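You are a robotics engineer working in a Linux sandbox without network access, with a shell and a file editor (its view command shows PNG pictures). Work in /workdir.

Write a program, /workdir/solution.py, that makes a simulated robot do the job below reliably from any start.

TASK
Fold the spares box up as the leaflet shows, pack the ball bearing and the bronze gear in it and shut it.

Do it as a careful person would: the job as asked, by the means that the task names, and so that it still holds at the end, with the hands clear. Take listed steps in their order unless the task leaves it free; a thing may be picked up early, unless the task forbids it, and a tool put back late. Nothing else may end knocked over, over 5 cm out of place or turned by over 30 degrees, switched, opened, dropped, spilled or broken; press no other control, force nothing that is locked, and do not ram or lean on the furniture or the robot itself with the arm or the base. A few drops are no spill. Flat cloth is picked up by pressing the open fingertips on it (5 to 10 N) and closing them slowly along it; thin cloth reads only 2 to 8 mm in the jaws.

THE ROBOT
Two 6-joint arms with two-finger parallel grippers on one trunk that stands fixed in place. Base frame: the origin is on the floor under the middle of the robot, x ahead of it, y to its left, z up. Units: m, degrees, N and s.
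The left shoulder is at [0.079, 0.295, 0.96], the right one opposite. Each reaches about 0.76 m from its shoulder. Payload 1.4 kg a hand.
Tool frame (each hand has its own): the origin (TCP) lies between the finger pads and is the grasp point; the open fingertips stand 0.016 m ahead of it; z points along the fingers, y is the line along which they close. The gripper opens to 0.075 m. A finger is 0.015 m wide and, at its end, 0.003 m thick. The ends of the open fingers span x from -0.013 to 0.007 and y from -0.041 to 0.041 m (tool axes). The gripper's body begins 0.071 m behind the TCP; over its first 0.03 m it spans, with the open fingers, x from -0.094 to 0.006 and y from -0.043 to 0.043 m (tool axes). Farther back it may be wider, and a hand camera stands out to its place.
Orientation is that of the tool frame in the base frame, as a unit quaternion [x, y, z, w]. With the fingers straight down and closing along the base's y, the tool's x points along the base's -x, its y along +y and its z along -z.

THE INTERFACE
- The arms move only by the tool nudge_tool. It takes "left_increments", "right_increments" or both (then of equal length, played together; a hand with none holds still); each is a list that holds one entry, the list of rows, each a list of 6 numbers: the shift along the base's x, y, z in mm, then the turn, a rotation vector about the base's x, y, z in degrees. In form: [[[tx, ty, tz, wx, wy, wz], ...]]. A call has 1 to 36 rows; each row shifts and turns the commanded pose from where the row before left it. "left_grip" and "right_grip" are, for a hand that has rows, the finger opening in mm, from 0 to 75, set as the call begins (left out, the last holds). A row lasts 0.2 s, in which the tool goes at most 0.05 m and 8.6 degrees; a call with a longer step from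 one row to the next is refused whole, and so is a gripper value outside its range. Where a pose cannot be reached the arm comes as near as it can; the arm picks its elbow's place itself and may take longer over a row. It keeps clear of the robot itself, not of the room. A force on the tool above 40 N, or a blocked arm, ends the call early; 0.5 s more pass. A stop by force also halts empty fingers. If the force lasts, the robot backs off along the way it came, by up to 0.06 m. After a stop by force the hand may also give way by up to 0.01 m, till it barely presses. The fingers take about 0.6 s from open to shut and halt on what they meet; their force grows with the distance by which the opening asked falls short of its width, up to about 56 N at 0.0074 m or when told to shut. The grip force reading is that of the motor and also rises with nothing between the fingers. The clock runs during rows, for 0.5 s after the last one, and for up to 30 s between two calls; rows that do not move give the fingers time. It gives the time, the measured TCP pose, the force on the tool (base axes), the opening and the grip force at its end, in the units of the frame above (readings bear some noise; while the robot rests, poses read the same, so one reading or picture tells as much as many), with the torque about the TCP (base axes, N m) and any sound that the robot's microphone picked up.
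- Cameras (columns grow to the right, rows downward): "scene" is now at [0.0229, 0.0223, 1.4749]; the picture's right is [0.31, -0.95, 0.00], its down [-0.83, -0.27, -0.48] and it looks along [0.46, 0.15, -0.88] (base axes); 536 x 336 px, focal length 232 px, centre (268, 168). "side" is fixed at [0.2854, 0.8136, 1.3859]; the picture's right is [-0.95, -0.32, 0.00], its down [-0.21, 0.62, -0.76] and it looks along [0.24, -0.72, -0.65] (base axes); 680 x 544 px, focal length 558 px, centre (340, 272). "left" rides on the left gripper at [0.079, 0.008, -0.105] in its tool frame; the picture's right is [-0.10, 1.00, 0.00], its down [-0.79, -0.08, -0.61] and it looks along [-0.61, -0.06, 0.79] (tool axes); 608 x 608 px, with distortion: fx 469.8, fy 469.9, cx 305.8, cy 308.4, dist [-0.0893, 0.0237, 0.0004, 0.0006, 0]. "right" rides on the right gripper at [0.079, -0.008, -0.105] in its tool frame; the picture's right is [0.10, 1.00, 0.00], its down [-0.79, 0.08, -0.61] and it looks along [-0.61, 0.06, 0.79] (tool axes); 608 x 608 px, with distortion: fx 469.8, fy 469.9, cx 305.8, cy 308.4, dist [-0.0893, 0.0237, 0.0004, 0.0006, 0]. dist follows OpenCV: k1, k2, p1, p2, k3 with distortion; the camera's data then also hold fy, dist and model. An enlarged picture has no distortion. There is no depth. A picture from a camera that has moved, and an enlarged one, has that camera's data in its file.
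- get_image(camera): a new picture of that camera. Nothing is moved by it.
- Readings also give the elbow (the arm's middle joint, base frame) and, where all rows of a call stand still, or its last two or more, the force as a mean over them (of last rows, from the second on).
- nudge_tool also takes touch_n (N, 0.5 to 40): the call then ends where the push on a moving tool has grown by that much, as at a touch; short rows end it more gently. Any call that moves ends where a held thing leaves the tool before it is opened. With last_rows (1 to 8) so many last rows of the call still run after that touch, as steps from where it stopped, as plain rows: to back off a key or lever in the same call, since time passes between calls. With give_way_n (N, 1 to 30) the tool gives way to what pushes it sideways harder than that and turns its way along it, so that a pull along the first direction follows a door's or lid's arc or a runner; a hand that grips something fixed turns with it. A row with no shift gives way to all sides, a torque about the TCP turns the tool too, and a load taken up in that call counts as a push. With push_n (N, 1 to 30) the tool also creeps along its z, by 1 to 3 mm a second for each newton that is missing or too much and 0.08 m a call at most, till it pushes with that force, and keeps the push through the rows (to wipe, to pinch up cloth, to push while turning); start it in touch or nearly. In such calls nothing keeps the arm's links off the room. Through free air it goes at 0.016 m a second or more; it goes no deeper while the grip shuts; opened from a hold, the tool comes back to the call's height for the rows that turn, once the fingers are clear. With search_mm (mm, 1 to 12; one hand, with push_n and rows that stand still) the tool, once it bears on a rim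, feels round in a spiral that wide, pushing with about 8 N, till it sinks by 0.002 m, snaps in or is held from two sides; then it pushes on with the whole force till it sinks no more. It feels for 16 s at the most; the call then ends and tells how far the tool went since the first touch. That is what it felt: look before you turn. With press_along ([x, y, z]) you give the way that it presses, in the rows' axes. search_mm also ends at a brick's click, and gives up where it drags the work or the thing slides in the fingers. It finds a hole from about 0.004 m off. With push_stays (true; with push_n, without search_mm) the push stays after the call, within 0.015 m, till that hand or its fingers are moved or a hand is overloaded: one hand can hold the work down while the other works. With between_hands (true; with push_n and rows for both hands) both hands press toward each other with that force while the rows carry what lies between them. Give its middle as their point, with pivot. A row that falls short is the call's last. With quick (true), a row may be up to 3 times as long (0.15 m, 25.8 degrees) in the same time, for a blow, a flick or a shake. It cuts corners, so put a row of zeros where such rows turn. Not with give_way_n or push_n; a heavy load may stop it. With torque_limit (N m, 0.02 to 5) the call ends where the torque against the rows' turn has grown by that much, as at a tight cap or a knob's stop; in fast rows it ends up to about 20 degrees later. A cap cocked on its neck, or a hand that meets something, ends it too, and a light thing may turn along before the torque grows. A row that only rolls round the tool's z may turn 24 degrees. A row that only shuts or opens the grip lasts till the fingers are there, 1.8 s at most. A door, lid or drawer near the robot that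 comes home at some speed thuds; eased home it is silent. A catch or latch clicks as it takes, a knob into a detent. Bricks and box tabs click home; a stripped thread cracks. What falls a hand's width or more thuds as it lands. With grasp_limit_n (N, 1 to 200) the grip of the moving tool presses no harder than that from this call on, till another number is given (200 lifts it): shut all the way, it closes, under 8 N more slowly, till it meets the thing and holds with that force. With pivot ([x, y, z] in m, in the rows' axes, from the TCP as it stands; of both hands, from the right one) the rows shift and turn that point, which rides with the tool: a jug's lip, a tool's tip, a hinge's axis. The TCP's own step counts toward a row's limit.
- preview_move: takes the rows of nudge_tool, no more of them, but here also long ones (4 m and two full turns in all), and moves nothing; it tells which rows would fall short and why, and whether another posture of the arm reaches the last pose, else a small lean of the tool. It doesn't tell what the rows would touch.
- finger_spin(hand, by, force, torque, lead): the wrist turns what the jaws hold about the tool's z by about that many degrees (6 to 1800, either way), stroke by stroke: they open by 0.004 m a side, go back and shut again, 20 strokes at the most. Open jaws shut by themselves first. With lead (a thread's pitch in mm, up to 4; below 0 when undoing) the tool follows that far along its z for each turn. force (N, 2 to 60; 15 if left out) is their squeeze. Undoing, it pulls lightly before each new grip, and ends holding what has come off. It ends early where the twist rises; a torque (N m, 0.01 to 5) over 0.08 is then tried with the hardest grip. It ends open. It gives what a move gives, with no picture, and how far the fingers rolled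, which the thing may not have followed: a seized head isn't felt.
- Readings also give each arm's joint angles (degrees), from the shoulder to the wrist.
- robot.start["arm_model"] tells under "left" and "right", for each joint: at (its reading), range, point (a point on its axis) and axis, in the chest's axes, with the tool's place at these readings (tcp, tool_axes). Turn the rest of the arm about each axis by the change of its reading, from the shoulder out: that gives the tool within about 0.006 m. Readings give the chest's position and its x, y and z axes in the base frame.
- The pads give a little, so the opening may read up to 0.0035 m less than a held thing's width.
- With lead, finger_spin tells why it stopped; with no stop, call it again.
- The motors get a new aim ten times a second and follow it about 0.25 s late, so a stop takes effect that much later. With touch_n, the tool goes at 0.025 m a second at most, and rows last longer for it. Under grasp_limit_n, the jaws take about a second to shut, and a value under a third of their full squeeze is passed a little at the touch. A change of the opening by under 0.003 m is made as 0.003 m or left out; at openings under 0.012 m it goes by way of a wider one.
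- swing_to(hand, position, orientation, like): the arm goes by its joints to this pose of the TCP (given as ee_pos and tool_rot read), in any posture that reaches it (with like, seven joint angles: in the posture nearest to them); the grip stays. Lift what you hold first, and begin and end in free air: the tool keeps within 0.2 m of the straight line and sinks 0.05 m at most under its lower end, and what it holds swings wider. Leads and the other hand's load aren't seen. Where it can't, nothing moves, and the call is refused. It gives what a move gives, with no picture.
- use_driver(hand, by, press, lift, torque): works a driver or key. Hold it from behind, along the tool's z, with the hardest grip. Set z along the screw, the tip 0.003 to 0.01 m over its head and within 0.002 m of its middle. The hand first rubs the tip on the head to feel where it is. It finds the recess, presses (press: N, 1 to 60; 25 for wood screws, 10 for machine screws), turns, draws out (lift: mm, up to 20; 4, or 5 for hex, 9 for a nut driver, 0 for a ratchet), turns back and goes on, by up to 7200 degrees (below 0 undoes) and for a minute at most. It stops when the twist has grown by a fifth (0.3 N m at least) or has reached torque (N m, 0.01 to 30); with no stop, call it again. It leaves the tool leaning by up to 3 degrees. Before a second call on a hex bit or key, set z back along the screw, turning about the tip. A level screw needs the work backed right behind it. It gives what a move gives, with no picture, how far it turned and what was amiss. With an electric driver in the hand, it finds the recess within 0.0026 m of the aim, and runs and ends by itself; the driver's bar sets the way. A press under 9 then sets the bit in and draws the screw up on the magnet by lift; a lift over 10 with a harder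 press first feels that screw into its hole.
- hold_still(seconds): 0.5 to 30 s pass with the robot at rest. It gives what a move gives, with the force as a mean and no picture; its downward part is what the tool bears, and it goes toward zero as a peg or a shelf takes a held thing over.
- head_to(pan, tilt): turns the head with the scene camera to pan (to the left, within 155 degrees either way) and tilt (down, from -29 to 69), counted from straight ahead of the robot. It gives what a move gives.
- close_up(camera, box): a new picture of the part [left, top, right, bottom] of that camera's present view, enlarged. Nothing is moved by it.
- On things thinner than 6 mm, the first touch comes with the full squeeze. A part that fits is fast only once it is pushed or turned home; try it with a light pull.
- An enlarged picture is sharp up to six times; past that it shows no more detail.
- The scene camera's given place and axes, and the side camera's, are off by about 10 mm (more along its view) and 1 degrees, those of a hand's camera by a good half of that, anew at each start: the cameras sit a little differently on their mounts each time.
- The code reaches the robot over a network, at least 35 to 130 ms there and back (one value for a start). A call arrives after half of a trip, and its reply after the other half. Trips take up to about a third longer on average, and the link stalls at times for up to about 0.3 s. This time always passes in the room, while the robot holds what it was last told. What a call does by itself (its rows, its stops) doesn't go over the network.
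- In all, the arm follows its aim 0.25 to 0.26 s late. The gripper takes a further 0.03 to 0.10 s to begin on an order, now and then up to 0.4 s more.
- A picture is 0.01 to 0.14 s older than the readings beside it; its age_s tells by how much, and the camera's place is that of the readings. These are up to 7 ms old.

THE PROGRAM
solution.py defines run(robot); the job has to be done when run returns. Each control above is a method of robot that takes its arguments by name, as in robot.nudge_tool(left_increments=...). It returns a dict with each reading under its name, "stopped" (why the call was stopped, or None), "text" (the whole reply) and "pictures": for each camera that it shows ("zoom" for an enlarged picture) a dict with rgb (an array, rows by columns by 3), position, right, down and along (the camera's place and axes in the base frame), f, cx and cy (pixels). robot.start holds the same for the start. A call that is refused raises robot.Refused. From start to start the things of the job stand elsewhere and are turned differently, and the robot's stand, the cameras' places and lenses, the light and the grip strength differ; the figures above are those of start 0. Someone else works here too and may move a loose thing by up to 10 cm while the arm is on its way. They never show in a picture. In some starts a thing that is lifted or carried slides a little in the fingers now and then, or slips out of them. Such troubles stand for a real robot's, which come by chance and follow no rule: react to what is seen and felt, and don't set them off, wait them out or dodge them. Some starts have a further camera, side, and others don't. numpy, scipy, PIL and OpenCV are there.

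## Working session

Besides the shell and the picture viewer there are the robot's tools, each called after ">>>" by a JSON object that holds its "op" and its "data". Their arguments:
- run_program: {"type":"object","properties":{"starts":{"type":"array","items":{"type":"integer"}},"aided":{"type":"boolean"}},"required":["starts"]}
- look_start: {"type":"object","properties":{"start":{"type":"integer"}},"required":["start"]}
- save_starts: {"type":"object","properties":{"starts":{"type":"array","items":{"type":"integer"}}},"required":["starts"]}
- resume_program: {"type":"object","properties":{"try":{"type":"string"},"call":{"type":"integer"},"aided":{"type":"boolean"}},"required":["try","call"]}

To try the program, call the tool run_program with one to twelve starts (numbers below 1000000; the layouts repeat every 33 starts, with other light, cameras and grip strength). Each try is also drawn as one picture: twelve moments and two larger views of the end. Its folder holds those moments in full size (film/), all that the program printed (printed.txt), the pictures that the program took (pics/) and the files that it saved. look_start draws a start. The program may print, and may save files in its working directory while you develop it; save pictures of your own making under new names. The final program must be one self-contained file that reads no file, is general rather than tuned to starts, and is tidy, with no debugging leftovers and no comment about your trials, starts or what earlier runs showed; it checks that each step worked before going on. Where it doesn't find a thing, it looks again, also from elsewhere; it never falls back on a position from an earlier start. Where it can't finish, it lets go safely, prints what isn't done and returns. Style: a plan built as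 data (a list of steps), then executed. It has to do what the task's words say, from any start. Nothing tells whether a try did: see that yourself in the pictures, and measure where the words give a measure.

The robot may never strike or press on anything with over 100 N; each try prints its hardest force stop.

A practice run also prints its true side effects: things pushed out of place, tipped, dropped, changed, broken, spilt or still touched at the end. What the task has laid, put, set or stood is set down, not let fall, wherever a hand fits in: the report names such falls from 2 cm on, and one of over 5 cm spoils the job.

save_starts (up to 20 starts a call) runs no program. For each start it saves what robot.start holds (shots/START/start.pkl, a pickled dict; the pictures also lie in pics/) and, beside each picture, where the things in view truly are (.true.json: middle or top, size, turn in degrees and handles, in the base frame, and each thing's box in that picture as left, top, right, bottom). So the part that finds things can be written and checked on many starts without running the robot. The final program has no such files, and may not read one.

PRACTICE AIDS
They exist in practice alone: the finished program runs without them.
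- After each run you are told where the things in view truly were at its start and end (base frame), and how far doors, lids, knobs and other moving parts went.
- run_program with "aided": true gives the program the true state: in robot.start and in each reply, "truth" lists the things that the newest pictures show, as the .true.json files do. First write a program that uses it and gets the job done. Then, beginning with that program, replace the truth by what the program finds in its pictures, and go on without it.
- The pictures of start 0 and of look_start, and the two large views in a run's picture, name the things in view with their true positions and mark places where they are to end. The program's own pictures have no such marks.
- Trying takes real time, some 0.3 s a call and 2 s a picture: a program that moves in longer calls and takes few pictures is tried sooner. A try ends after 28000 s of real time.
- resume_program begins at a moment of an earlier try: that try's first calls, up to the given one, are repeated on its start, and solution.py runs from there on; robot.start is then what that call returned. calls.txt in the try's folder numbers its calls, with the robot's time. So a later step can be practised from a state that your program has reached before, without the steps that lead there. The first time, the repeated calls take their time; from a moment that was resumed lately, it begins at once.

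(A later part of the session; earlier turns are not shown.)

```bash
cd /workdir; cat env.sh mk.sh; ls; ls dev; wc -l dev/*.py; cat dev/a_head.py dev/b_arm.py
```

```text
LIB="dev/a_head.py dev/b_arm.py dev/c_view.py dev/d_rig.py dev/e_box.py dev/e_see.py dev/f_plan.py dev/g_ops.py dev/h_job.py"
#!/bin/bash
cd /workdir; cat "$@" > solution.py; python3 -m py_compile solution.py
L
L2
M
__pycache__
an1.py
an10.py
an11.py
an12.py
an13.py
an14.py
an15.py
an16.py
an17.py
an18.py
an2.py
an20.py
an21.py
an22.py
an23.py
an24.py
an25.py
an26.py
an27.py
an28.py
an29.py
an3.py
an30.py
an4.py
an5.py
an6.py
an7.py
an8.py
an9.py
calib.pkl
dev
dev_old1
dev_old2
dev_old3
env.sh
mk.sh
mont.py
off.py
pics
plot.py
runs
shots
solution.py
spheres.pkl
start0
top.py
a_head.py
b_arm.py
base.py
c_view.py
d_rig.py
e1.py
e2.py
e3.py
e4.py
e5.py
e6.py
e7.py
e_box.py
e_see.py
f1.py
f2.py
f3.py
f4.py
f5.py
f6.py
f7.py
f8.py
f_plan.py
g1.py
g2.py
g3.py
g4.py
g5.py
g_ops.py
h1.py
h10.py
h11.py
h12.py
h13.py
h14.py
h2.py
h3.py
h4.py
h5.py
h6.py
h7.py
h8.py
h9.py
h_job.py
k1.py
vis0.py
x_dbg.py
    89 dev/a_head.py
   221 dev/b_arm.py
    71 dev/base.py
   126 dev/c_view.py
   202 dev/d_rig.py
    17 dev/e1.py
    11 dev/e2.py
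    16 dev/e3.py
    19 dev/e4.py
    12 dev/e5.py
    15 dev/e6.py
    22 dev/e7.py
   124 dev/e_box.py
   186 dev/e_see.py
    16 dev/f1.py
    17 dev/f2.py
    27 dev/f3.py
    20 dev/f4.py
    24 dev/f5.py
    40 dev/f6.py
    14 dev/f7.py
    28 dev/f8.py
   126 dev/f_plan.py
    27 dev/g1.py
    12 dev/g2.py
    25 dev/g3.py
    26 dev/g4.py
    13 dev/g5.py
   669 dev/g_ops.py
    62 dev/h1.py
    47 dev/h10.py
    30 dev/h11.py
    23 dev/h12.py
    31 dev/h13.py
    23 dev/h14.py
    55 dev/h2.py
     8 dev/h3.py
    54 dev/h4.py
    72 dev/h5.py
    67 dev/h6.py
    76 dev/h7.py
    13 dev/h8.py
    32 dev/h9.py
   361 dev/h_job.py
    25 dev/k1.py
    57 dev/vis0.py
   157 dev/x_dbg.py
  3408 total
from collections import namedtuple
from contextlib import suppress
from functools import cached_property, partial
from itertools import islice, product

import numpy as np
import cv2
from scipy import ndimage
from scipy.optimize import least_squares
from scipy.spatial import ConvexHull, cKDTree
from scipy.spatial.transform import Rotation

# Lengths are in mm and angles in degrees. The world frame is the base frame with z = 0 on the table.
TABLE = 740.0
EX, EY, EZ = np.eye(3)
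HANDS = ("left", "right")


class Failed(Exception):
    """A step could not be done."""


class Slipped(Failed):
    """What the jaws held has left them."""


def vec(*v):
    return np.array(v, float)


def vecs(*parts):
    """Vectors from their parts, which may be arrays."""
    return np.stack(np.broadcast_arrays(*parts), -1).astype(float)


def norm(v):
    return np.sqrt(dot(v, v))


def unit(v):
    return v / norm(v)[..., None]


def dot(a, b):
    return (a * b).sum(-1)


def turned(R, v):
    return (R @ v[..., None])[..., 0]


def inverse(R):
    return np.swapaxes(R, -1, -2)


def rot(v):
    """Rotation matrices of rotation vectors."""
    v = np.radians(v)
    return Rotation.from_rotvec(v.reshape(-1, 3)).as_matrix().reshape(*v.shape, 3)


def rotvec(R):
    return np.degrees(Rotation.from_matrix(R.reshape(-1, 3, 3)).as_rotvec()).reshape(R.shape[:-1])


def rot_z(a):
    return rot(vecs(0, 0, a))


def sind(a):
    return np.sin(np.radians(a))


def cosd(a):
    return np.cos(np.radians(a))


def wrap(a):
    return (a + 180) % 360 - 180


def to_world(p):
    return np.asarray(p, float) * 1000 - TABLE * EZ


def cross(a, b):
    return a[..., [1, 2, 0]] * b[..., [2, 0, 1]] - a[..., [2, 0, 1]] * b[..., [1, 2, 0]]


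# ---------------------------------------------------------------- arms

JOINTS = [0, 1, 3, 4, 5, 6]
TIP = vec(0, 0, 16)                    # middle of the fingertips, in the tool frame
WRIST = vec(-44, 0, -182.3)            # where the last two joints' axes meet, from the fingertips
WRIST_LINK = 74.0
MOST_LAG = 95                          # a command much farther from the tool counts as a blocked arm
SENSE = {"left": vec(-1, 1, 1, 1, 1, -1), "right": vec(1, 1, 1, 1, -1, 1)}
MASSES = vec(0, 1.3, 1.0, 0.45, 0.4, 0.7)
# Balls (x, y, z, radius) that stand for the hand's body and camera in the tool's axes, and for the wrist in its own.
BODY_BALLS = np.array([(x, way * y, z, r) for way in (-1, 1) for x, y, z, r in
                       ((-95, 24, -83, 10), (0, 26, -78, 8), (-74, 40, -106, 8), (-20, 40, -106, 8))]
                      + [(-20, 0, -50, 12), (-44, 0, -105, 36), (-44, 0, -160, 28), (87, 0, -137, 14), (44, 0, -132, 9)], float)
WRIST_BALLS = np.array([(-8, 0, -8, 30), (25, 0, 0, 29), (73, 0, 3, 31), (68, 0, -23, 32), (4, 0, -65, 49)], float)
FOREARM_BALLS = np.array([(55, 26), (148, 27), (225, 45)], float)
RADII = np.r_[BODY_BALLS[:, 3], WRIST_BALLS[:, 3], FOREARM_BALLS[:, 1]]
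STIFFNESS = vec(80, 80, 80, 10, 10, 10) * np.pi / 180 * 1000     # N mm per degree
SAG = vec(0, -0.15, -0.2, -0.05, -0.05, -0.08)                    # middle of the band in which friction holds a joint
FRICTION = vec(0.58, 0.48, 0.45, 0.8, 0.93, 0.8)                  # half its width, which grows with the joint's load
FRICTION_PER_LOAD = vec(0, 0.115, 0.1, 0, 0, 0)
LINK_FLEX = 0.1                                                   # share of a joint's yielding that its link adds
PLAY = vec(0.16, 0.04, 0, 0.05, 0.1, 0.12)                        # how far a link trails its motor
# Error model: joint offsets, joint flex under weight, shift and tilt of the shoulder, shift and tilt of the camera.
ERROR_MEAN = np.r_[[0] * 6, 0, 0, 0.1, 0.6, 1.0, 0.5, 0, 0, 0, 0, -1.2, 0, [0] * 6]
ERROR_SIGMA = np.r_[1, 1, 1, 1.5, 2, 2, 0.01, 0.1, 0.2, 0.4, 0.4, 0.5, 12, 12, 6, 0.4, 0.4, 1.5, 5, 5, 5, 0.7, 0.7, 0.7]


class Arm:
    """Kinematics of one arm, the errors of its readings, and the state of its command."""

    def __init__(self, start, side):
        model = start["arm_model"][side]
        chest = to_world(start["chest position"])
        self.side = side
        self.q0 = np.array(model["at"])[JOINTS]
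        self.limits = np.array(model["range"])[JOINTS]
        self.points = np.array(model["point"])[JOINTS] * 1000 + chest
        self.axes = unit(np.array(model["axis"])[JOINTS])
        self.spins = cross(np.eye(3), self.axes[:, None])
        self.R0 = Rotation.from_matrix(np.array(model["tool_axes"]).T).as_matrix()
        self.tip0 = np.array(model["tcp"]) * 1000 + chest + self.R0 @ TIP
        view = View(start["pictures"][side])
        self.camera = self.R0.T @ (view.p - to_world(start[side + "_ee_pos"])) - TIP, self.R0.T @ view.R
        self.error = ERROR_MEAN.copy()
        self.sightings = []
        self.tips_seen = None
        self.sag = SAG.copy()
        self.slack = np.zeros(6)
        self.q = self.q0.copy()
        self.read(start)
        self.command = self.q.copy()
        self.wanted = self.q.copy()
        self.offset = np.zeros(6)
        self.trim = np.zeros(6)
        self.give = np.zeros(6)
        self.goal = None
        self.exact = True
        self.opening = self.gap

    def read(self, reply):
        R = Rotation.from_quat(reply[self.side + "_tool_rot"]).as_matrix()
        self.q = self.invert(self.chain, to_world(reply[self.side + "_ee_pos"]) + R @ TIP, R)[0] - PLAY * self.slack
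        self.gap = reply[self.side + "_finger_gap"] * 1000
        self.squeeze = reply[self.side + "_grip_force"]
        self.force = np.array(reply[self.side + "_wrist_force"])

    def chain(self, q):
        """Fingertip place, tool axes, joint axes and joint places for the joint angles q."""
        change = np.radians(q - self.q0)[..., None, None]
        turns = np.eye(3) + np.sin(change) * self.spins + (1 - np.cos(change)) * (self.spins @ self.spins)
        R, point = turns[..., 0, :, :], self.points[0]
        axes, points = np.empty((2, *q.shape, 3))
        for i, link in enumerate(np.diff(np.r_[self.points, [self.tip0]], axis=0)):
            if i:
                R = R @ turns[..., i, :, :]
            axes[..., i, :], points[..., i, :] = (R.reshape(-1, 3) @ self.axes[i]).reshape(R.shape[:-1]), point
            point = point + (R.reshape(-1, 3) @ link).reshape(R.shape[:-1])
        return point, (R.reshape(-1, 3) @ self.R0).reshape(R.shape), axes, points

    def weight_torque(self, q):
        p, R, axes, points = self.chain(q)
        centres = (points + np.roll(points, -1, -2)) / 2
        centres[..., 4, :], centres[..., 5, :] = points[..., 5, :], p + R @ [-35, 0, -100]
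        beyond = np.triu(np.ones((6, 6))) * MASSES
        return dot(cross(beyond @ centres - beyond.sum(1)[:, None] * points, -0.00981 * EZ), axes)

    def true_chain(self, q, error=None, torque=None):
        """As chain, but where the arm truly is when it reads q."""
        e = self.error if error is None else error
        torque = self.weight_torque(q) if torque is None else torque
        p, R, axes, points = self.chain(q + e[:6] + e[6:12] * torque)
        tilt, foot = rot(e[15:18]), self.points[0]
        return ((p - foot) @ tilt.T + foot + e[12:15], tilt @ R, axes @ tilt.T,
                (points - foot) @ tilt.T + foot + e[12:15])

    def pose(self):
        return self.true_chain(self.q)[:2]

    def plane_angles(self, p, R):
        """Joint angles in closed form, but for their zeros. Places in the arm's plane are complex: up + i out."""
        shoulder = self.points[1] - self.points[0]
        upper, fore = norm(np.diff(self.points[1:4], axis=0))
        wrist, fingers = p + R @ WRIST - self.points[0], R[..., 2]
        out = unit(wrist * [1, 1, 0])
        across = cross(EZ, out)
        pitch = np.arctan2(-dot(fingers, out), -fingers[..., 2]) + np.pi
        span = (wrist[..., 2] - shoulder[2] + 1j * (dot(wrist, out) - norm(shoulder[:2]))
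                - WRIST_LINK * np.exp(1j * pitch))
        bend = np.arccos(np.clip((abs(span) ** 2 - upper ** 2 - fore ** 2) / (2 * upper * fore), -1, 1))
        lift = np.angle(span) - np.angle(upper + fore * np.exp(1j * bend))
        pin = cross(across, fingers)
        return np.degrees(vecs(np.arctan2(out[..., 1], out[..., 0]), lift, bend, pitch - lift - bend,
                               np.arcsin(dot(fingers, across)), np.arctan2(-dot(pin, R[..., 1]), dot(pin, R[..., 0]))))

    def invert(self, chain, p, R, rounds=4):
        zeros = self.q0 - SENSE[self.side] * self.plane_angles(self.tip0, self.R0)
        aim_p, aim_R = p, R
        for _ in range(rounds):
            q = zeros + SENSE[self.side] * self.plane_angles(aim_p, aim_R)
            pq, Rq = chain(q)[:2]
            aim_p, aim_R = aim_p + p - pq, R @ inverse(Rq) @ aim_R
        return q, norm(p - pq)

    def margin(self, q):
        """How far a posture is from the joints' limits and from the stretched arm."""
        return np.minimum(np.minimum(q - self.limits[:, 0], self.limits[:, 1] - q).min(-1), q[..., 2] - 22)

    def solve(self, p, R, rounds=4):
        """Joint readings at which the hand truly has this pose."""
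        return self.invert(self.true_chain, p, R, rounds)[0]

    def yielding(self, q, load):
        """How far the joints give way under a load (force, torque)."""
        p, _, axes, points = self.chain(q)
        return (dot(cross(axes, p[..., None, :] - points), load[..., None, :3])
                + dot(axes, load[..., None, 3:])) / STIFFNESS

    def lag(self, q, ahead):
        """How far from the tool's centre a command lies that is so far ahead of the joints."""
        (p0, R0), (p1, R1) = self.chain(q)[:2], self.chain(q + ahead)[:2]
        return norm(p1 - p0 - (R1 - R0) @ TIP)

    def balls(self, p, R, _, points):
        """Centres of the balls that stand for the hand's body, its camera, the wrist and the forearm of a chain."""
        wrist, bend, elbow = p + R @ WRIST, points[..., 3, :], points[..., 2, :]
        across, link = unit(cross(EZ, wrist - points[..., 0, :])), unit(wrist - bend)
        return np.concatenate([p[..., None, :] + BODY_BALLS[:, :3] @ inverse(R),
                               wrist[..., None, :] + WRIST_BALLS[:, :3] @ np.stack([cross(link, across), across, link], -2),
                               bend[..., None, :] + FOREARM_BALLS[:, :1] * unit(elbow - bend)[..., None, :]], -2)

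    def mount(self, error=None):
        e = self.error if error is None else error
        return self.camera[0] + e[18:21], rot(e[21:24]) @ self.camera[1]

    def camera_pose(self, q, error=None, torque=None):
        p, R = self.true_chain(q, error, torque)[:2]
        offset, turn = self.mount(error)
        return p + R @ offset, R @ turn

    def joints_of(self, view):
        """The joint readings that belong to a picture of this arm's camera."""
        R = view.R @ self.camera[1].T
        return self.invert(self.chain, view.p - R @ self.camera[0], R)[0] - PLAY * self.slack

    def calibrate(self):
        """Fit the error model to the camera poses and fingertips seen so far."""
        torques = [self.weight_torque(q) for q, *_ in self.sightings]
        lever = self.camera[1].T @ -self.camera[0]

        def misses(e):
            out = [(e - ERROR_MEAN) / ERROR_SIGMA]
            for (q, p, R, weight), torque in zip(self.sightings, torques):
                pc, Rc = self.camera_pose(q, e, torque)
                out.append(weight @ np.r_[R.T @ (pc + Rc @ lever - p) - lever, rotvec(R.T @ Rc)])
            if self.tips_seen is not None:
                view, corners, pixels = self.tips_seen
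                offset, turn = self.mount(e)
                out.append((view.pixels((corners - offset) @ turn) - pixels).ravel() / 0.6)
            return np.concatenate(out)

        self.error = least_squares(misses, self.error, x_scale=ERROR_SIGMA, loss="soft_l1", f_scale=2.5, max_nfev=8).x

    def friction(self, q):
        return FRICTION + FRICTION_PER_LOAD * np.abs(self.weight_torque(q))

    def aim(self, q, load):
        """The command that brings the joints on to q through their friction and exerts a load (force, torque)."""
        give = self.yielding(q, load)
        step = q - self.wanted + LINK_FLEX * (give - self.give)
        share = 1 - np.exp(-np.abs(step) / (0.08 if load[2] > -8 else 0.3))
        self.offset += (self.sag + np.sign(step) * self.friction(q) - self.offset) * share
        self.slack += (np.sign(step) - self.slack) * share
        self.wanted, self.give = q, give
        ahead = self.offset + self.trim + give
        return q + ahead * min(1, MOST_LAG / (self.lag(q, ahead) + 1))

    def learn_sag(self):
        """After a free move: learn from how far the moving joints stayed behind their command."""
        self.offset = self.command - self.q
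        surprise = self.offset - self.sag - np.sign(self.slack) * self.friction(self.q)
        self.sag += 0.12 * np.clip(surprise, -0.5, 0.5) * (np.abs(self.slack) > 0.95)
        self.wanted = self.q.copy()

    def correct(self, q):
        """The command that takes up the last small way to q."""
        p, _, axes, points = self.chain(q)
        step = q - self.q
        way = np.sign(step) * (np.linalg.norm(cross(axes, p - points), axis=1) * np.radians(np.abs(step)) > 0.35)
        edge = self.sag + way * (self.friction(q) - 0.08)
        self.offset = self.command - self.q
        self.offset = np.where((edge - self.offset) * way > 0, edge, self.offset)
        self.slack = np.where(way != 0, way, self.slack)
        self.wanted = q
        return self.q + step * np.abs(way) + self.offset

    def row_to(self, command):
        (p0, R0), (p1, R1) = self.chain(self.command)[:2], self.chain(command)[:2]
        self.command = command
        return np.r_[p1 - R1 @ TIP - p0 + R0 @ TIP, rotvec(R1 @ R0.T)]
```

```bash
cd /workdir; cat dev/c_view.py dev/d_rig.py
```

```text
# ---------------------------------------------------------------- pictures

class View:
    """A picture with its camera: place p and axes R (right, down, along) in the world."""

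    def __init__(self, picture):
        self.rgb = np.asarray(picture["rgb"])
        self.p = to_world(picture["position"])
        self.R = Rotation.from_matrix(np.c_[picture["right"], picture["down"], picture["along"]]).as_matrix()
        self.f = vec(picture["f"], picture.get("fy") or picture["f"])
        self.centre = vec(picture["cx"], picture["cy"])
        self.dist = np.array(picture["dist"] if picture.get("dist") is not None else [0] * 5, float)
        self.smooth = cv2.GaussianBlur(self.rgb.astype(np.float32), (0, 0), 0.7)

    def pixels(self, X):
        """Pixels of points in the camera's frame."""
        depth = np.maximum(X[..., 2], 1)
        x, y = X[..., 0] / depth, X[..., 1] / depth
        k1, k2, p1, p2, _ = self.dist
        r = np.minimum(x * x + y * y, 1.5)
        g = 1 + k1 * r + k2 * r * r
        x, y = x * g + 2 * p1 * x * y + p2 * (r + 2 * x * x), y * g + p1 * (r + 2 * y * y) + 2 * p2 * x * y
        return np.stack([x, y], -1) * self.f + self.centre

    def project(self, P):
        return self.pixels((P - self.p) @ self.R)

    def sample(self, uv, image=None):
        """Colours at these pixels; NaN outside the picture."""
        uv = np.clip(uv - 0.5, -50, 5000).astype(np.float32)
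        return cv2.remap(self.smooth if image is None else image, uv[..., 0], uv[..., 1], cv2.INTER_LINEAR,
                         borderMode=cv2.BORDER_CONSTANT, borderValue=(np.nan,) * 4)


def blueness(rgb):
    return (rgb[..., 2] - rgb[..., 0]) / (rgb.sum(-1) + 30)


# Outline of the flat blank's right half in the box's frame: x to the right side, y toward the lid.
CARD = 3.0
OUTLINE = [[(0, -170.2), (24, -170.2)], [(27, -173.2), (57, -173.2)], [(61, -170.2), (70.6, -170.2), (73.5, -122.5)],
           [(79.9, -90), (79.9, -130.8), (109.5, -130.8), (119.3, -111), (119.3, -74)], [(121.3, -73), (121.3, 73)],
           [(119.3, 74), (119.3, 104.9), (109.3, 124.9), (79.9, 124.9)],
           [(72, 127.6), (81.1, 130.1), (90.1, 137.8), (99.2, 150.4), (108.4, 168), (108.4, 242.7), (72, 256.2)],
           [(66, 264.5), (55.1, 299), (0, 299)]]


def outline_points(step=3.0):
    """Points on the top face's outline, and the direction of the outline at each."""
    points, ways = [], []
    for line in OUTLINE:
        for a, b in zip(np.array(line[:-1]), np.array(line[1:])):
            length, way = np.linalg.norm(b - a), unit(b - a)
            for t in np.linspace(2, length - 2, max(2, int(length / step))):
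                x, y = a + t * way
                points += [(x, y, CARD), (-x, y, CARD)]
                ways += [(way[0], way[1], 0), (way[0], -way[1], 0)]
    return np.array(points), np.array(ways)


def find_edges(view, X, ways, reach):
    """Card-to-table edges near the outline points X (camera frame): pixels, normals, which were found."""
    uv = view.pixels(X)
    along = view.pixels(X + ways) - uv
    normal = np.c_[-along[:, 1], along[:, 0]] / (np.linalg.norm(along, axis=1)[:, None] + 1e-9)
    steps = np.arange(-reach - 6, reach + 6.1, 0.5)
    rgb = view.sample(uv[:, None] + steps[None, :, None] * normal[:, None])
    blue, tint = rgb[..., 2] - rgb[..., 0], blueness(rgb)
    plausible = (tint[:, 6:-18] > 0.08) & (np.minimum(tint[:, 18:-6], tint[:, 24:]) < -0.04)
    drop = np.where(plausible, np.nan_to_num(blue[:, 10:-14] - blue[:, 14:-10]), 0)
    best = np.argmax(drop * (1 - 0.3 * np.abs(steps[12:-12]) / reach), 1)
    rows = np.arange(len(best))
    found = (drop[rows, best] > 10) & (X[:, 2] > 30) & (best > 0) & (best < drop.shape[1] - 1)
    shift = steps[12:-12][best]
    if reach <= 4:
        level = np.nan_to_num(blue - 0.5 * blue[rows, best + 5][:, None])
        away = np.where((level[:, :-1] > 0) & (level[:, 1:] <= 0), np.abs(steps[:-1] - shift[:, None]), 99)
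        k = away.argmin(1)
        found &= away[rows, k] < 3
        shift = steps[k] + 0.5 * level[rows, k] / (level[rows, k] - level[rows, k + 1] + 1e-9)
    return uv + shift[:, None] * normal, normal, found


def locate_camera(view, points, ways, about, reaches=(40, 30, 20, 12, 8, 4, 3, 3)):
    """Move the view's camera till the outline (world frame) lies on the edges. Gives the fit's covariance or None."""
    for reach in reaches:
        target, normal, found = find_edges(view, (points - view.p) @ view.R, ways @ view.R, reach)
        if found.sum() < 40:
            return None
        target, normal = target[found], normal[found]
        sigma = max(reach / 5, 0.5)
        for _ in range(4):
            X = (points[found] - view.p) @ view.R
            uv = view.pixels(X)
            miss = ((target - uv) * normal).sum(1)
            slope = np.stack([((view.pixels(X + 0.01 * e) - uv) * normal).sum(1) * 100 for e in np.eye(3)], 1)
            J = -np.c_[slope, np.radians(cross(X - about, slope))]
            weight = 1 / (sigma ** 2 + miss ** 2)
            H = J.T @ (J * weight[:, None]) + np.diag([1 / 10 ** 2] * 3 + [1 / 3 ** 2] * 3) * (10 if reach > 10 else 1)
            step = np.linalg.solve(H, J.T @ (weight * miss))
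            pivot = view.p + view.R @ (about + step[:3])
            view.R = view.R @ rot(step[3:])
            view.p = pivot - view.R @ about
    close = np.abs(miss) < 1.2
    return np.linalg.inv(H) if close.sum() >= 60 and close.mean() > 0.7 else None


def find_fingertips(views, expected):
    """The two fingertips' ends in pictures of one hand camera: what stays dark while the background changes."""
    bright = np.max([v.smooth.max(2) for v in views], 0)
    tips = []
    for u, v in expected.astype(int):
        patch = cv2.resize(bright[v - 50:v + 70, u - 55:u + 55], None, fx=4, fy=4, interpolation=cv2.INTER_LINEAR)
        finger, ground = np.percentile(patch[-120:], 12), np.percentile(patch[:80], 30)
        count, labels, stats, _ = cv2.connectedComponentsWithStats((patch < (finger + ground) / 2).astype(np.uint8))
        if count < 2:
            return None
        blob = labels == 1 + np.argmax(stats[1:, cv2.CC_STAT_AREA])
        top = np.flatnonzero(blob.sum(1) >= 6)[0]
        columns = np.flatnonzero(blob[min(top + 16, len(blob) - 1)])
        if top == 0 or not 25 < len(columns) < 70:
            return None
        tips.append((u - 55 + (columns.mean() + 0.5) / 4, v - 50 + top / 4))
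    return np.array(tips)


# ---------------------------------------------------------------- motion

NO_LOAD = np.zeros(6)
EASE = vec(0.35, 0.1, 0.02, 0)         # what is left of a move's last step after each of its closing rows


def push(force, offset=np.zeros(3)):
    """The load of a force that acts at this offset from the middle of the fingertips."""
    force, offset = np.broadcast_arrays(force, offset)
    return np.concatenate([force, cross(offset, force)], -1)


def hand_axes(fingers, x):
    """Tool axes with the fingers along one direction and the camera's side toward another."""
    z = unit(fingers)
    x = unit(x - z * dot(z, x)[..., None])
    return np.stack(np.broadcast_arrays(x, cross(z, x), z), -1)


def down(heading, lean=(0, 0, 0)):
    """Fingers down, their broad back toward this heading; lean is the angle and way by which the wrist leans over."""
    return rot(np.cross(EZ, lean)) @ rot_z(heading) @ np.diag([-1.0, 1, -1])


class Rig:
    """Moves the hands along true poses, and takes pictures."""

    def __init__(self, robot):
        self.robot = robot
        self.arms = {side: Arm(robot.start, side) for side in HANDS}
        self.scene = None
        self.reply = robot.start
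        self.clicks = 0

    def send(self, commands, grips=None, **options):
        """Play joint commands, given for each hand as lists of equal length."""
        for side, gap in (grips or {}).items():
            self.arms[side].opening = gap
        rows = {side: [] for side in commands}
        for step in zip(*commands.values()):
            starts = [self.arms[side].command for side in commands]
            whole = np.array([self.arms[side].row_to(q) for side, q in zip(commands, step)])
            parts = int(max(np.linalg.norm(whole[:, :3], axis=1).max() / 45, np.linalg.norm(whole[:, 3:], axis=1).max() / 8)) + 1
            for side, q0, q1 in zip(commands, starts, step):
                self.arms[side].command = q0
                rows[side] += [self.arms[side].row_to(q0 + (q1 - q0) * (i + 1) / parts).tolist() for i in range(parts)]
        for first in range(0, len(rows[side]), 36):
            call = {side + "_increments": [part[first:first + 36]] for side, part in rows.items()}
            call.update({side + "_grip": float(gap) for side, gap in (grips or {}).items()})
            reply = self.robot.nudge_tool(**call, **options)
            self.note(reply)
            short = [line for line in reply["text"].split("\n") if "out of reach" in line]
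            if reply["stopped"] or short:
                self.stopped(commands, str(reply["stopped"] or short[0]))

    def stopped(self, moving, reason):
        """A stop puts the commands where the hands are. After a slip the hand that stood still presses on as it did."""
        slipped = "left the tool" in reason
        before = {side: [arm.command] for side, arm in self.arms.items() if side not in moving and slipped}
        for side, arm in self.arms.items():
            if side in moving or self.reply["stopped"]:
                arm.command, arm.exact = arm.q.copy(), False
                if side not in before:
                    arm.wanted, arm.offset, arm.give, arm.goal = arm.q.copy(), np.zeros(6), np.zeros(6), None
        if before:
            self.send(before)
        raise (Slipped if slipped else Failed)("a move was stopped: " + reason)

    def renew(self, side):
        """Tell the robot outright where a hand in free air is to be, so that its command is known again."""
        arm = self.arms[side]
        p, R = arm.chain(arm.command)[:2]
        self.note(self.robot.swing_to(hand=side, position=((p - R @ TIP + TABLE * EZ) / 1000).tolist(),
                                      orientation=Rotation.from_matrix(R).as_quat().tolist()))
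        arm.exact = True

    def note(self, reply):
        for arm in self.arms.values():
            arm.read(reply)
        self.reply = reply
        self.clicks += sum(line.count("click") for line in reply["text"].split("\n") if "heard" in line)

    def wait(self, seconds):
        self.note(self.robot.hold_still(seconds=seconds))

    def move(self, paths, speed=150, grips=None, rest=0, **options):
        """Lead hands through waypoints (place, axes[, force]) together, at this speed in mm/s."""
        commands = {side: [] for side in paths}
        now = {side: self.arms[side].goal or (*self.arms[side].pose(), NO_LOAD) for side in paths}
        steps = {side: [] for side in paths}
        legs = list(zip(*paths.values()))
        for ways in legs:
            last = ways is legs[-1]
            ways = {side: (*way, NO_LOAD)[:3] for side, way in zip(paths, ways)}
            turns = {side: rotvec(ways[side][1] @ now[side][1].T) for side in paths}
            count = 1 + int(max(max(np.linalg.norm(ways[side][0] - now[side][0]) / (0.2 * speed),
                                    np.linalg.norm(turns[side]) / 7,
                                    np.linalg.norm((ways[side][2] - now[side][2])[:3]) / 4) for side in paths))
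            for side in paths:
                (p0, R0, f0), (p1, _, f1) = now[side], ways[side]
                for t in np.r_[np.arange(1, count), count - (EASE if last else EASE[-1:])] / count:
                    q = self.arms[side].solve(p0 + t * (p1 - p0), rot(t * turns[side]) @ R0)
                    if self.arms[side].margin(q) < 1.5:
                        raise Failed(f"the {side} hand cannot reach {np.round(p1)}")
                    steps[side].append((q, f0 + t * (f1 - f0)))
            now = ways
        for side in paths:
            arm = self.arms[side]
            commands[side] = [arm.aim(q, force) for q, force in steps[side]]
            commands[side] += commands[side][-1:] * rest
            arm.goal = now[side]
        self.send(commands, grips, **options)

    def settle(self, side, within=1.2):
        """Correct a hand that is in free air till it reads at its goal. It does not press on where it meets something."""
        arm = self.arms[side]
        arm.learn_sag()
        for _ in range(6):
            miss = arm.pose()[0] - arm.goal[0]
            if norm(miss) < within or arm.force @ unit(miss) > 13:
                break
            q0, q1 = arm.command, arm.correct(arm.solve(*arm.goal[:2]))
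            self.send({side: [q0 + (q1 - q0) * t for t in (0.75, 0.93, 1)]})
        arm.wanted, arm.offset = arm.q.copy(), arm.command - arm.q
        if norm(arm.pose()[0] - arm.goal[0]) > 9:
            raise Failed(f"something is in the way of the {side} hand")

    def go(self, side, *ways, speed=150, grip=None, within=None, rest=0, **options):
        self.move({side: list(ways)}, speed, None if grip is None else {side: grip}, rest, **options)
        if within:
            self.settle(side, within=within)

    def follow(self, side, ways, speed=60, most=8, **options):
        """Lead a hand against a resistance, pushing harder where it stays behind, by up to about this many newtons."""
        for way in ways:
            self.go(side, way, speed=speed, **options)
            self.press_on(side, most)

    def press_on(self, side, most):
        arm = self.arms[side]
        arm.trim = arm.trim + 0.65 * (arm.wanted - arm.q)
        arm.trim *= min(1, 5 * most / norm(arm.chain(arm.q + arm.trim)[0] - arm.chain(arm.q)[0]))

    def travel(self, goals, grips=None):
        """Take hands through free air to these postures, all joints turning evenly."""
        starts = {side: self.arms[side].wanted for side in goals}
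        count = 3 + int(max(np.abs(goals[side] - starts[side]).max() for side in goals) / 6)
        commands = {}
        for side, q in goals.items():
            arm = self.arms[side]
            arm.trim, arm.goal = np.zeros(6), (*arm.true_chain(q)[:2], NO_LOAD)
            commands[side] = [arm.aim(starts[side] + t * (q - starts[side]), NO_LOAD)
                              for t in np.r_[np.arange(1, count), count - EASE] / count]
        self.send(commands, grips)

    def grip(self, side, gap, rows=3, **options):
        self.send({side: [self.arms[side].command] * rows}, {side: gap}, **options)

    def turn_head(self, pan):
        self.note(self.robot.head_to(pan=pan, tilt=60))
        self.scene = View(self.robot.get_image(camera="scene")["pictures"]["scene"])

    def scene_view(self, low=None, high=None):
        """A picture from the head, placed where the camera truly is: the whole, or enlarged on a part of the room."""
        if low is None:
            view = View(self.robot.get_image(camera="scene")["pictures"]["scene"])
        else:
            size = vec(*self.scene.rgb.shape[1::-1])
            pixels = self.scene.project(np.array(list(product(*zip(low, high)))))
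            part = np.r_[np.clip(pixels.min(0), 0, size - 30), np.clip(pixels.max(0), 30, size)]
            view = View(self.robot.close_up(camera="scene", box=part.astype(int).tolist())["pictures"]["zoom"])
        view.p, view.R = self.scene.p, self.scene.R
        return view

    def hand_view(self, side):
        """A picture of a hand's camera, placed where the camera truly is."""
        arm = self.arms[side]
        view = View(self.robot.get_image(camera=side)["pictures"][side])
        view.q = arm.joints_of(view)
        view.p, view.R = arm.camera_pose(view.q)
        return view

    def sight(self, side, view, points, ways):
        """Learn the arm's errors from a picture of a known outline."""
        arm = self.arms[side]
        spread = locate_camera(view, points, ways, arm.camera[1].T @ -arm.camera[0])
        if spread is None:
            return False
        spread = 4 * spread + np.diag([0.7 ** 2] * 3 + [0.2 ** 2] * 3)
        arm.sightings.append((view.q, view.p, view.R, np.linalg.cholesky(np.linalg.inv(spread)).T))
        return True

    def sight_fingertips(self, side, views):
        arm = self.arms[side]
        corners = np.array([[6, way * (arm.gap / 2 + 1.4), 0] for way in (-1, 1)])
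        offset, turn = arm.mount()
        pixels = find_fingertips(views, views[0].pixels((corners - offset) @ turn))
        if pixels is not None:
            arm.tips_seen = views[0], corners, pixels
        return pixels is not None
```

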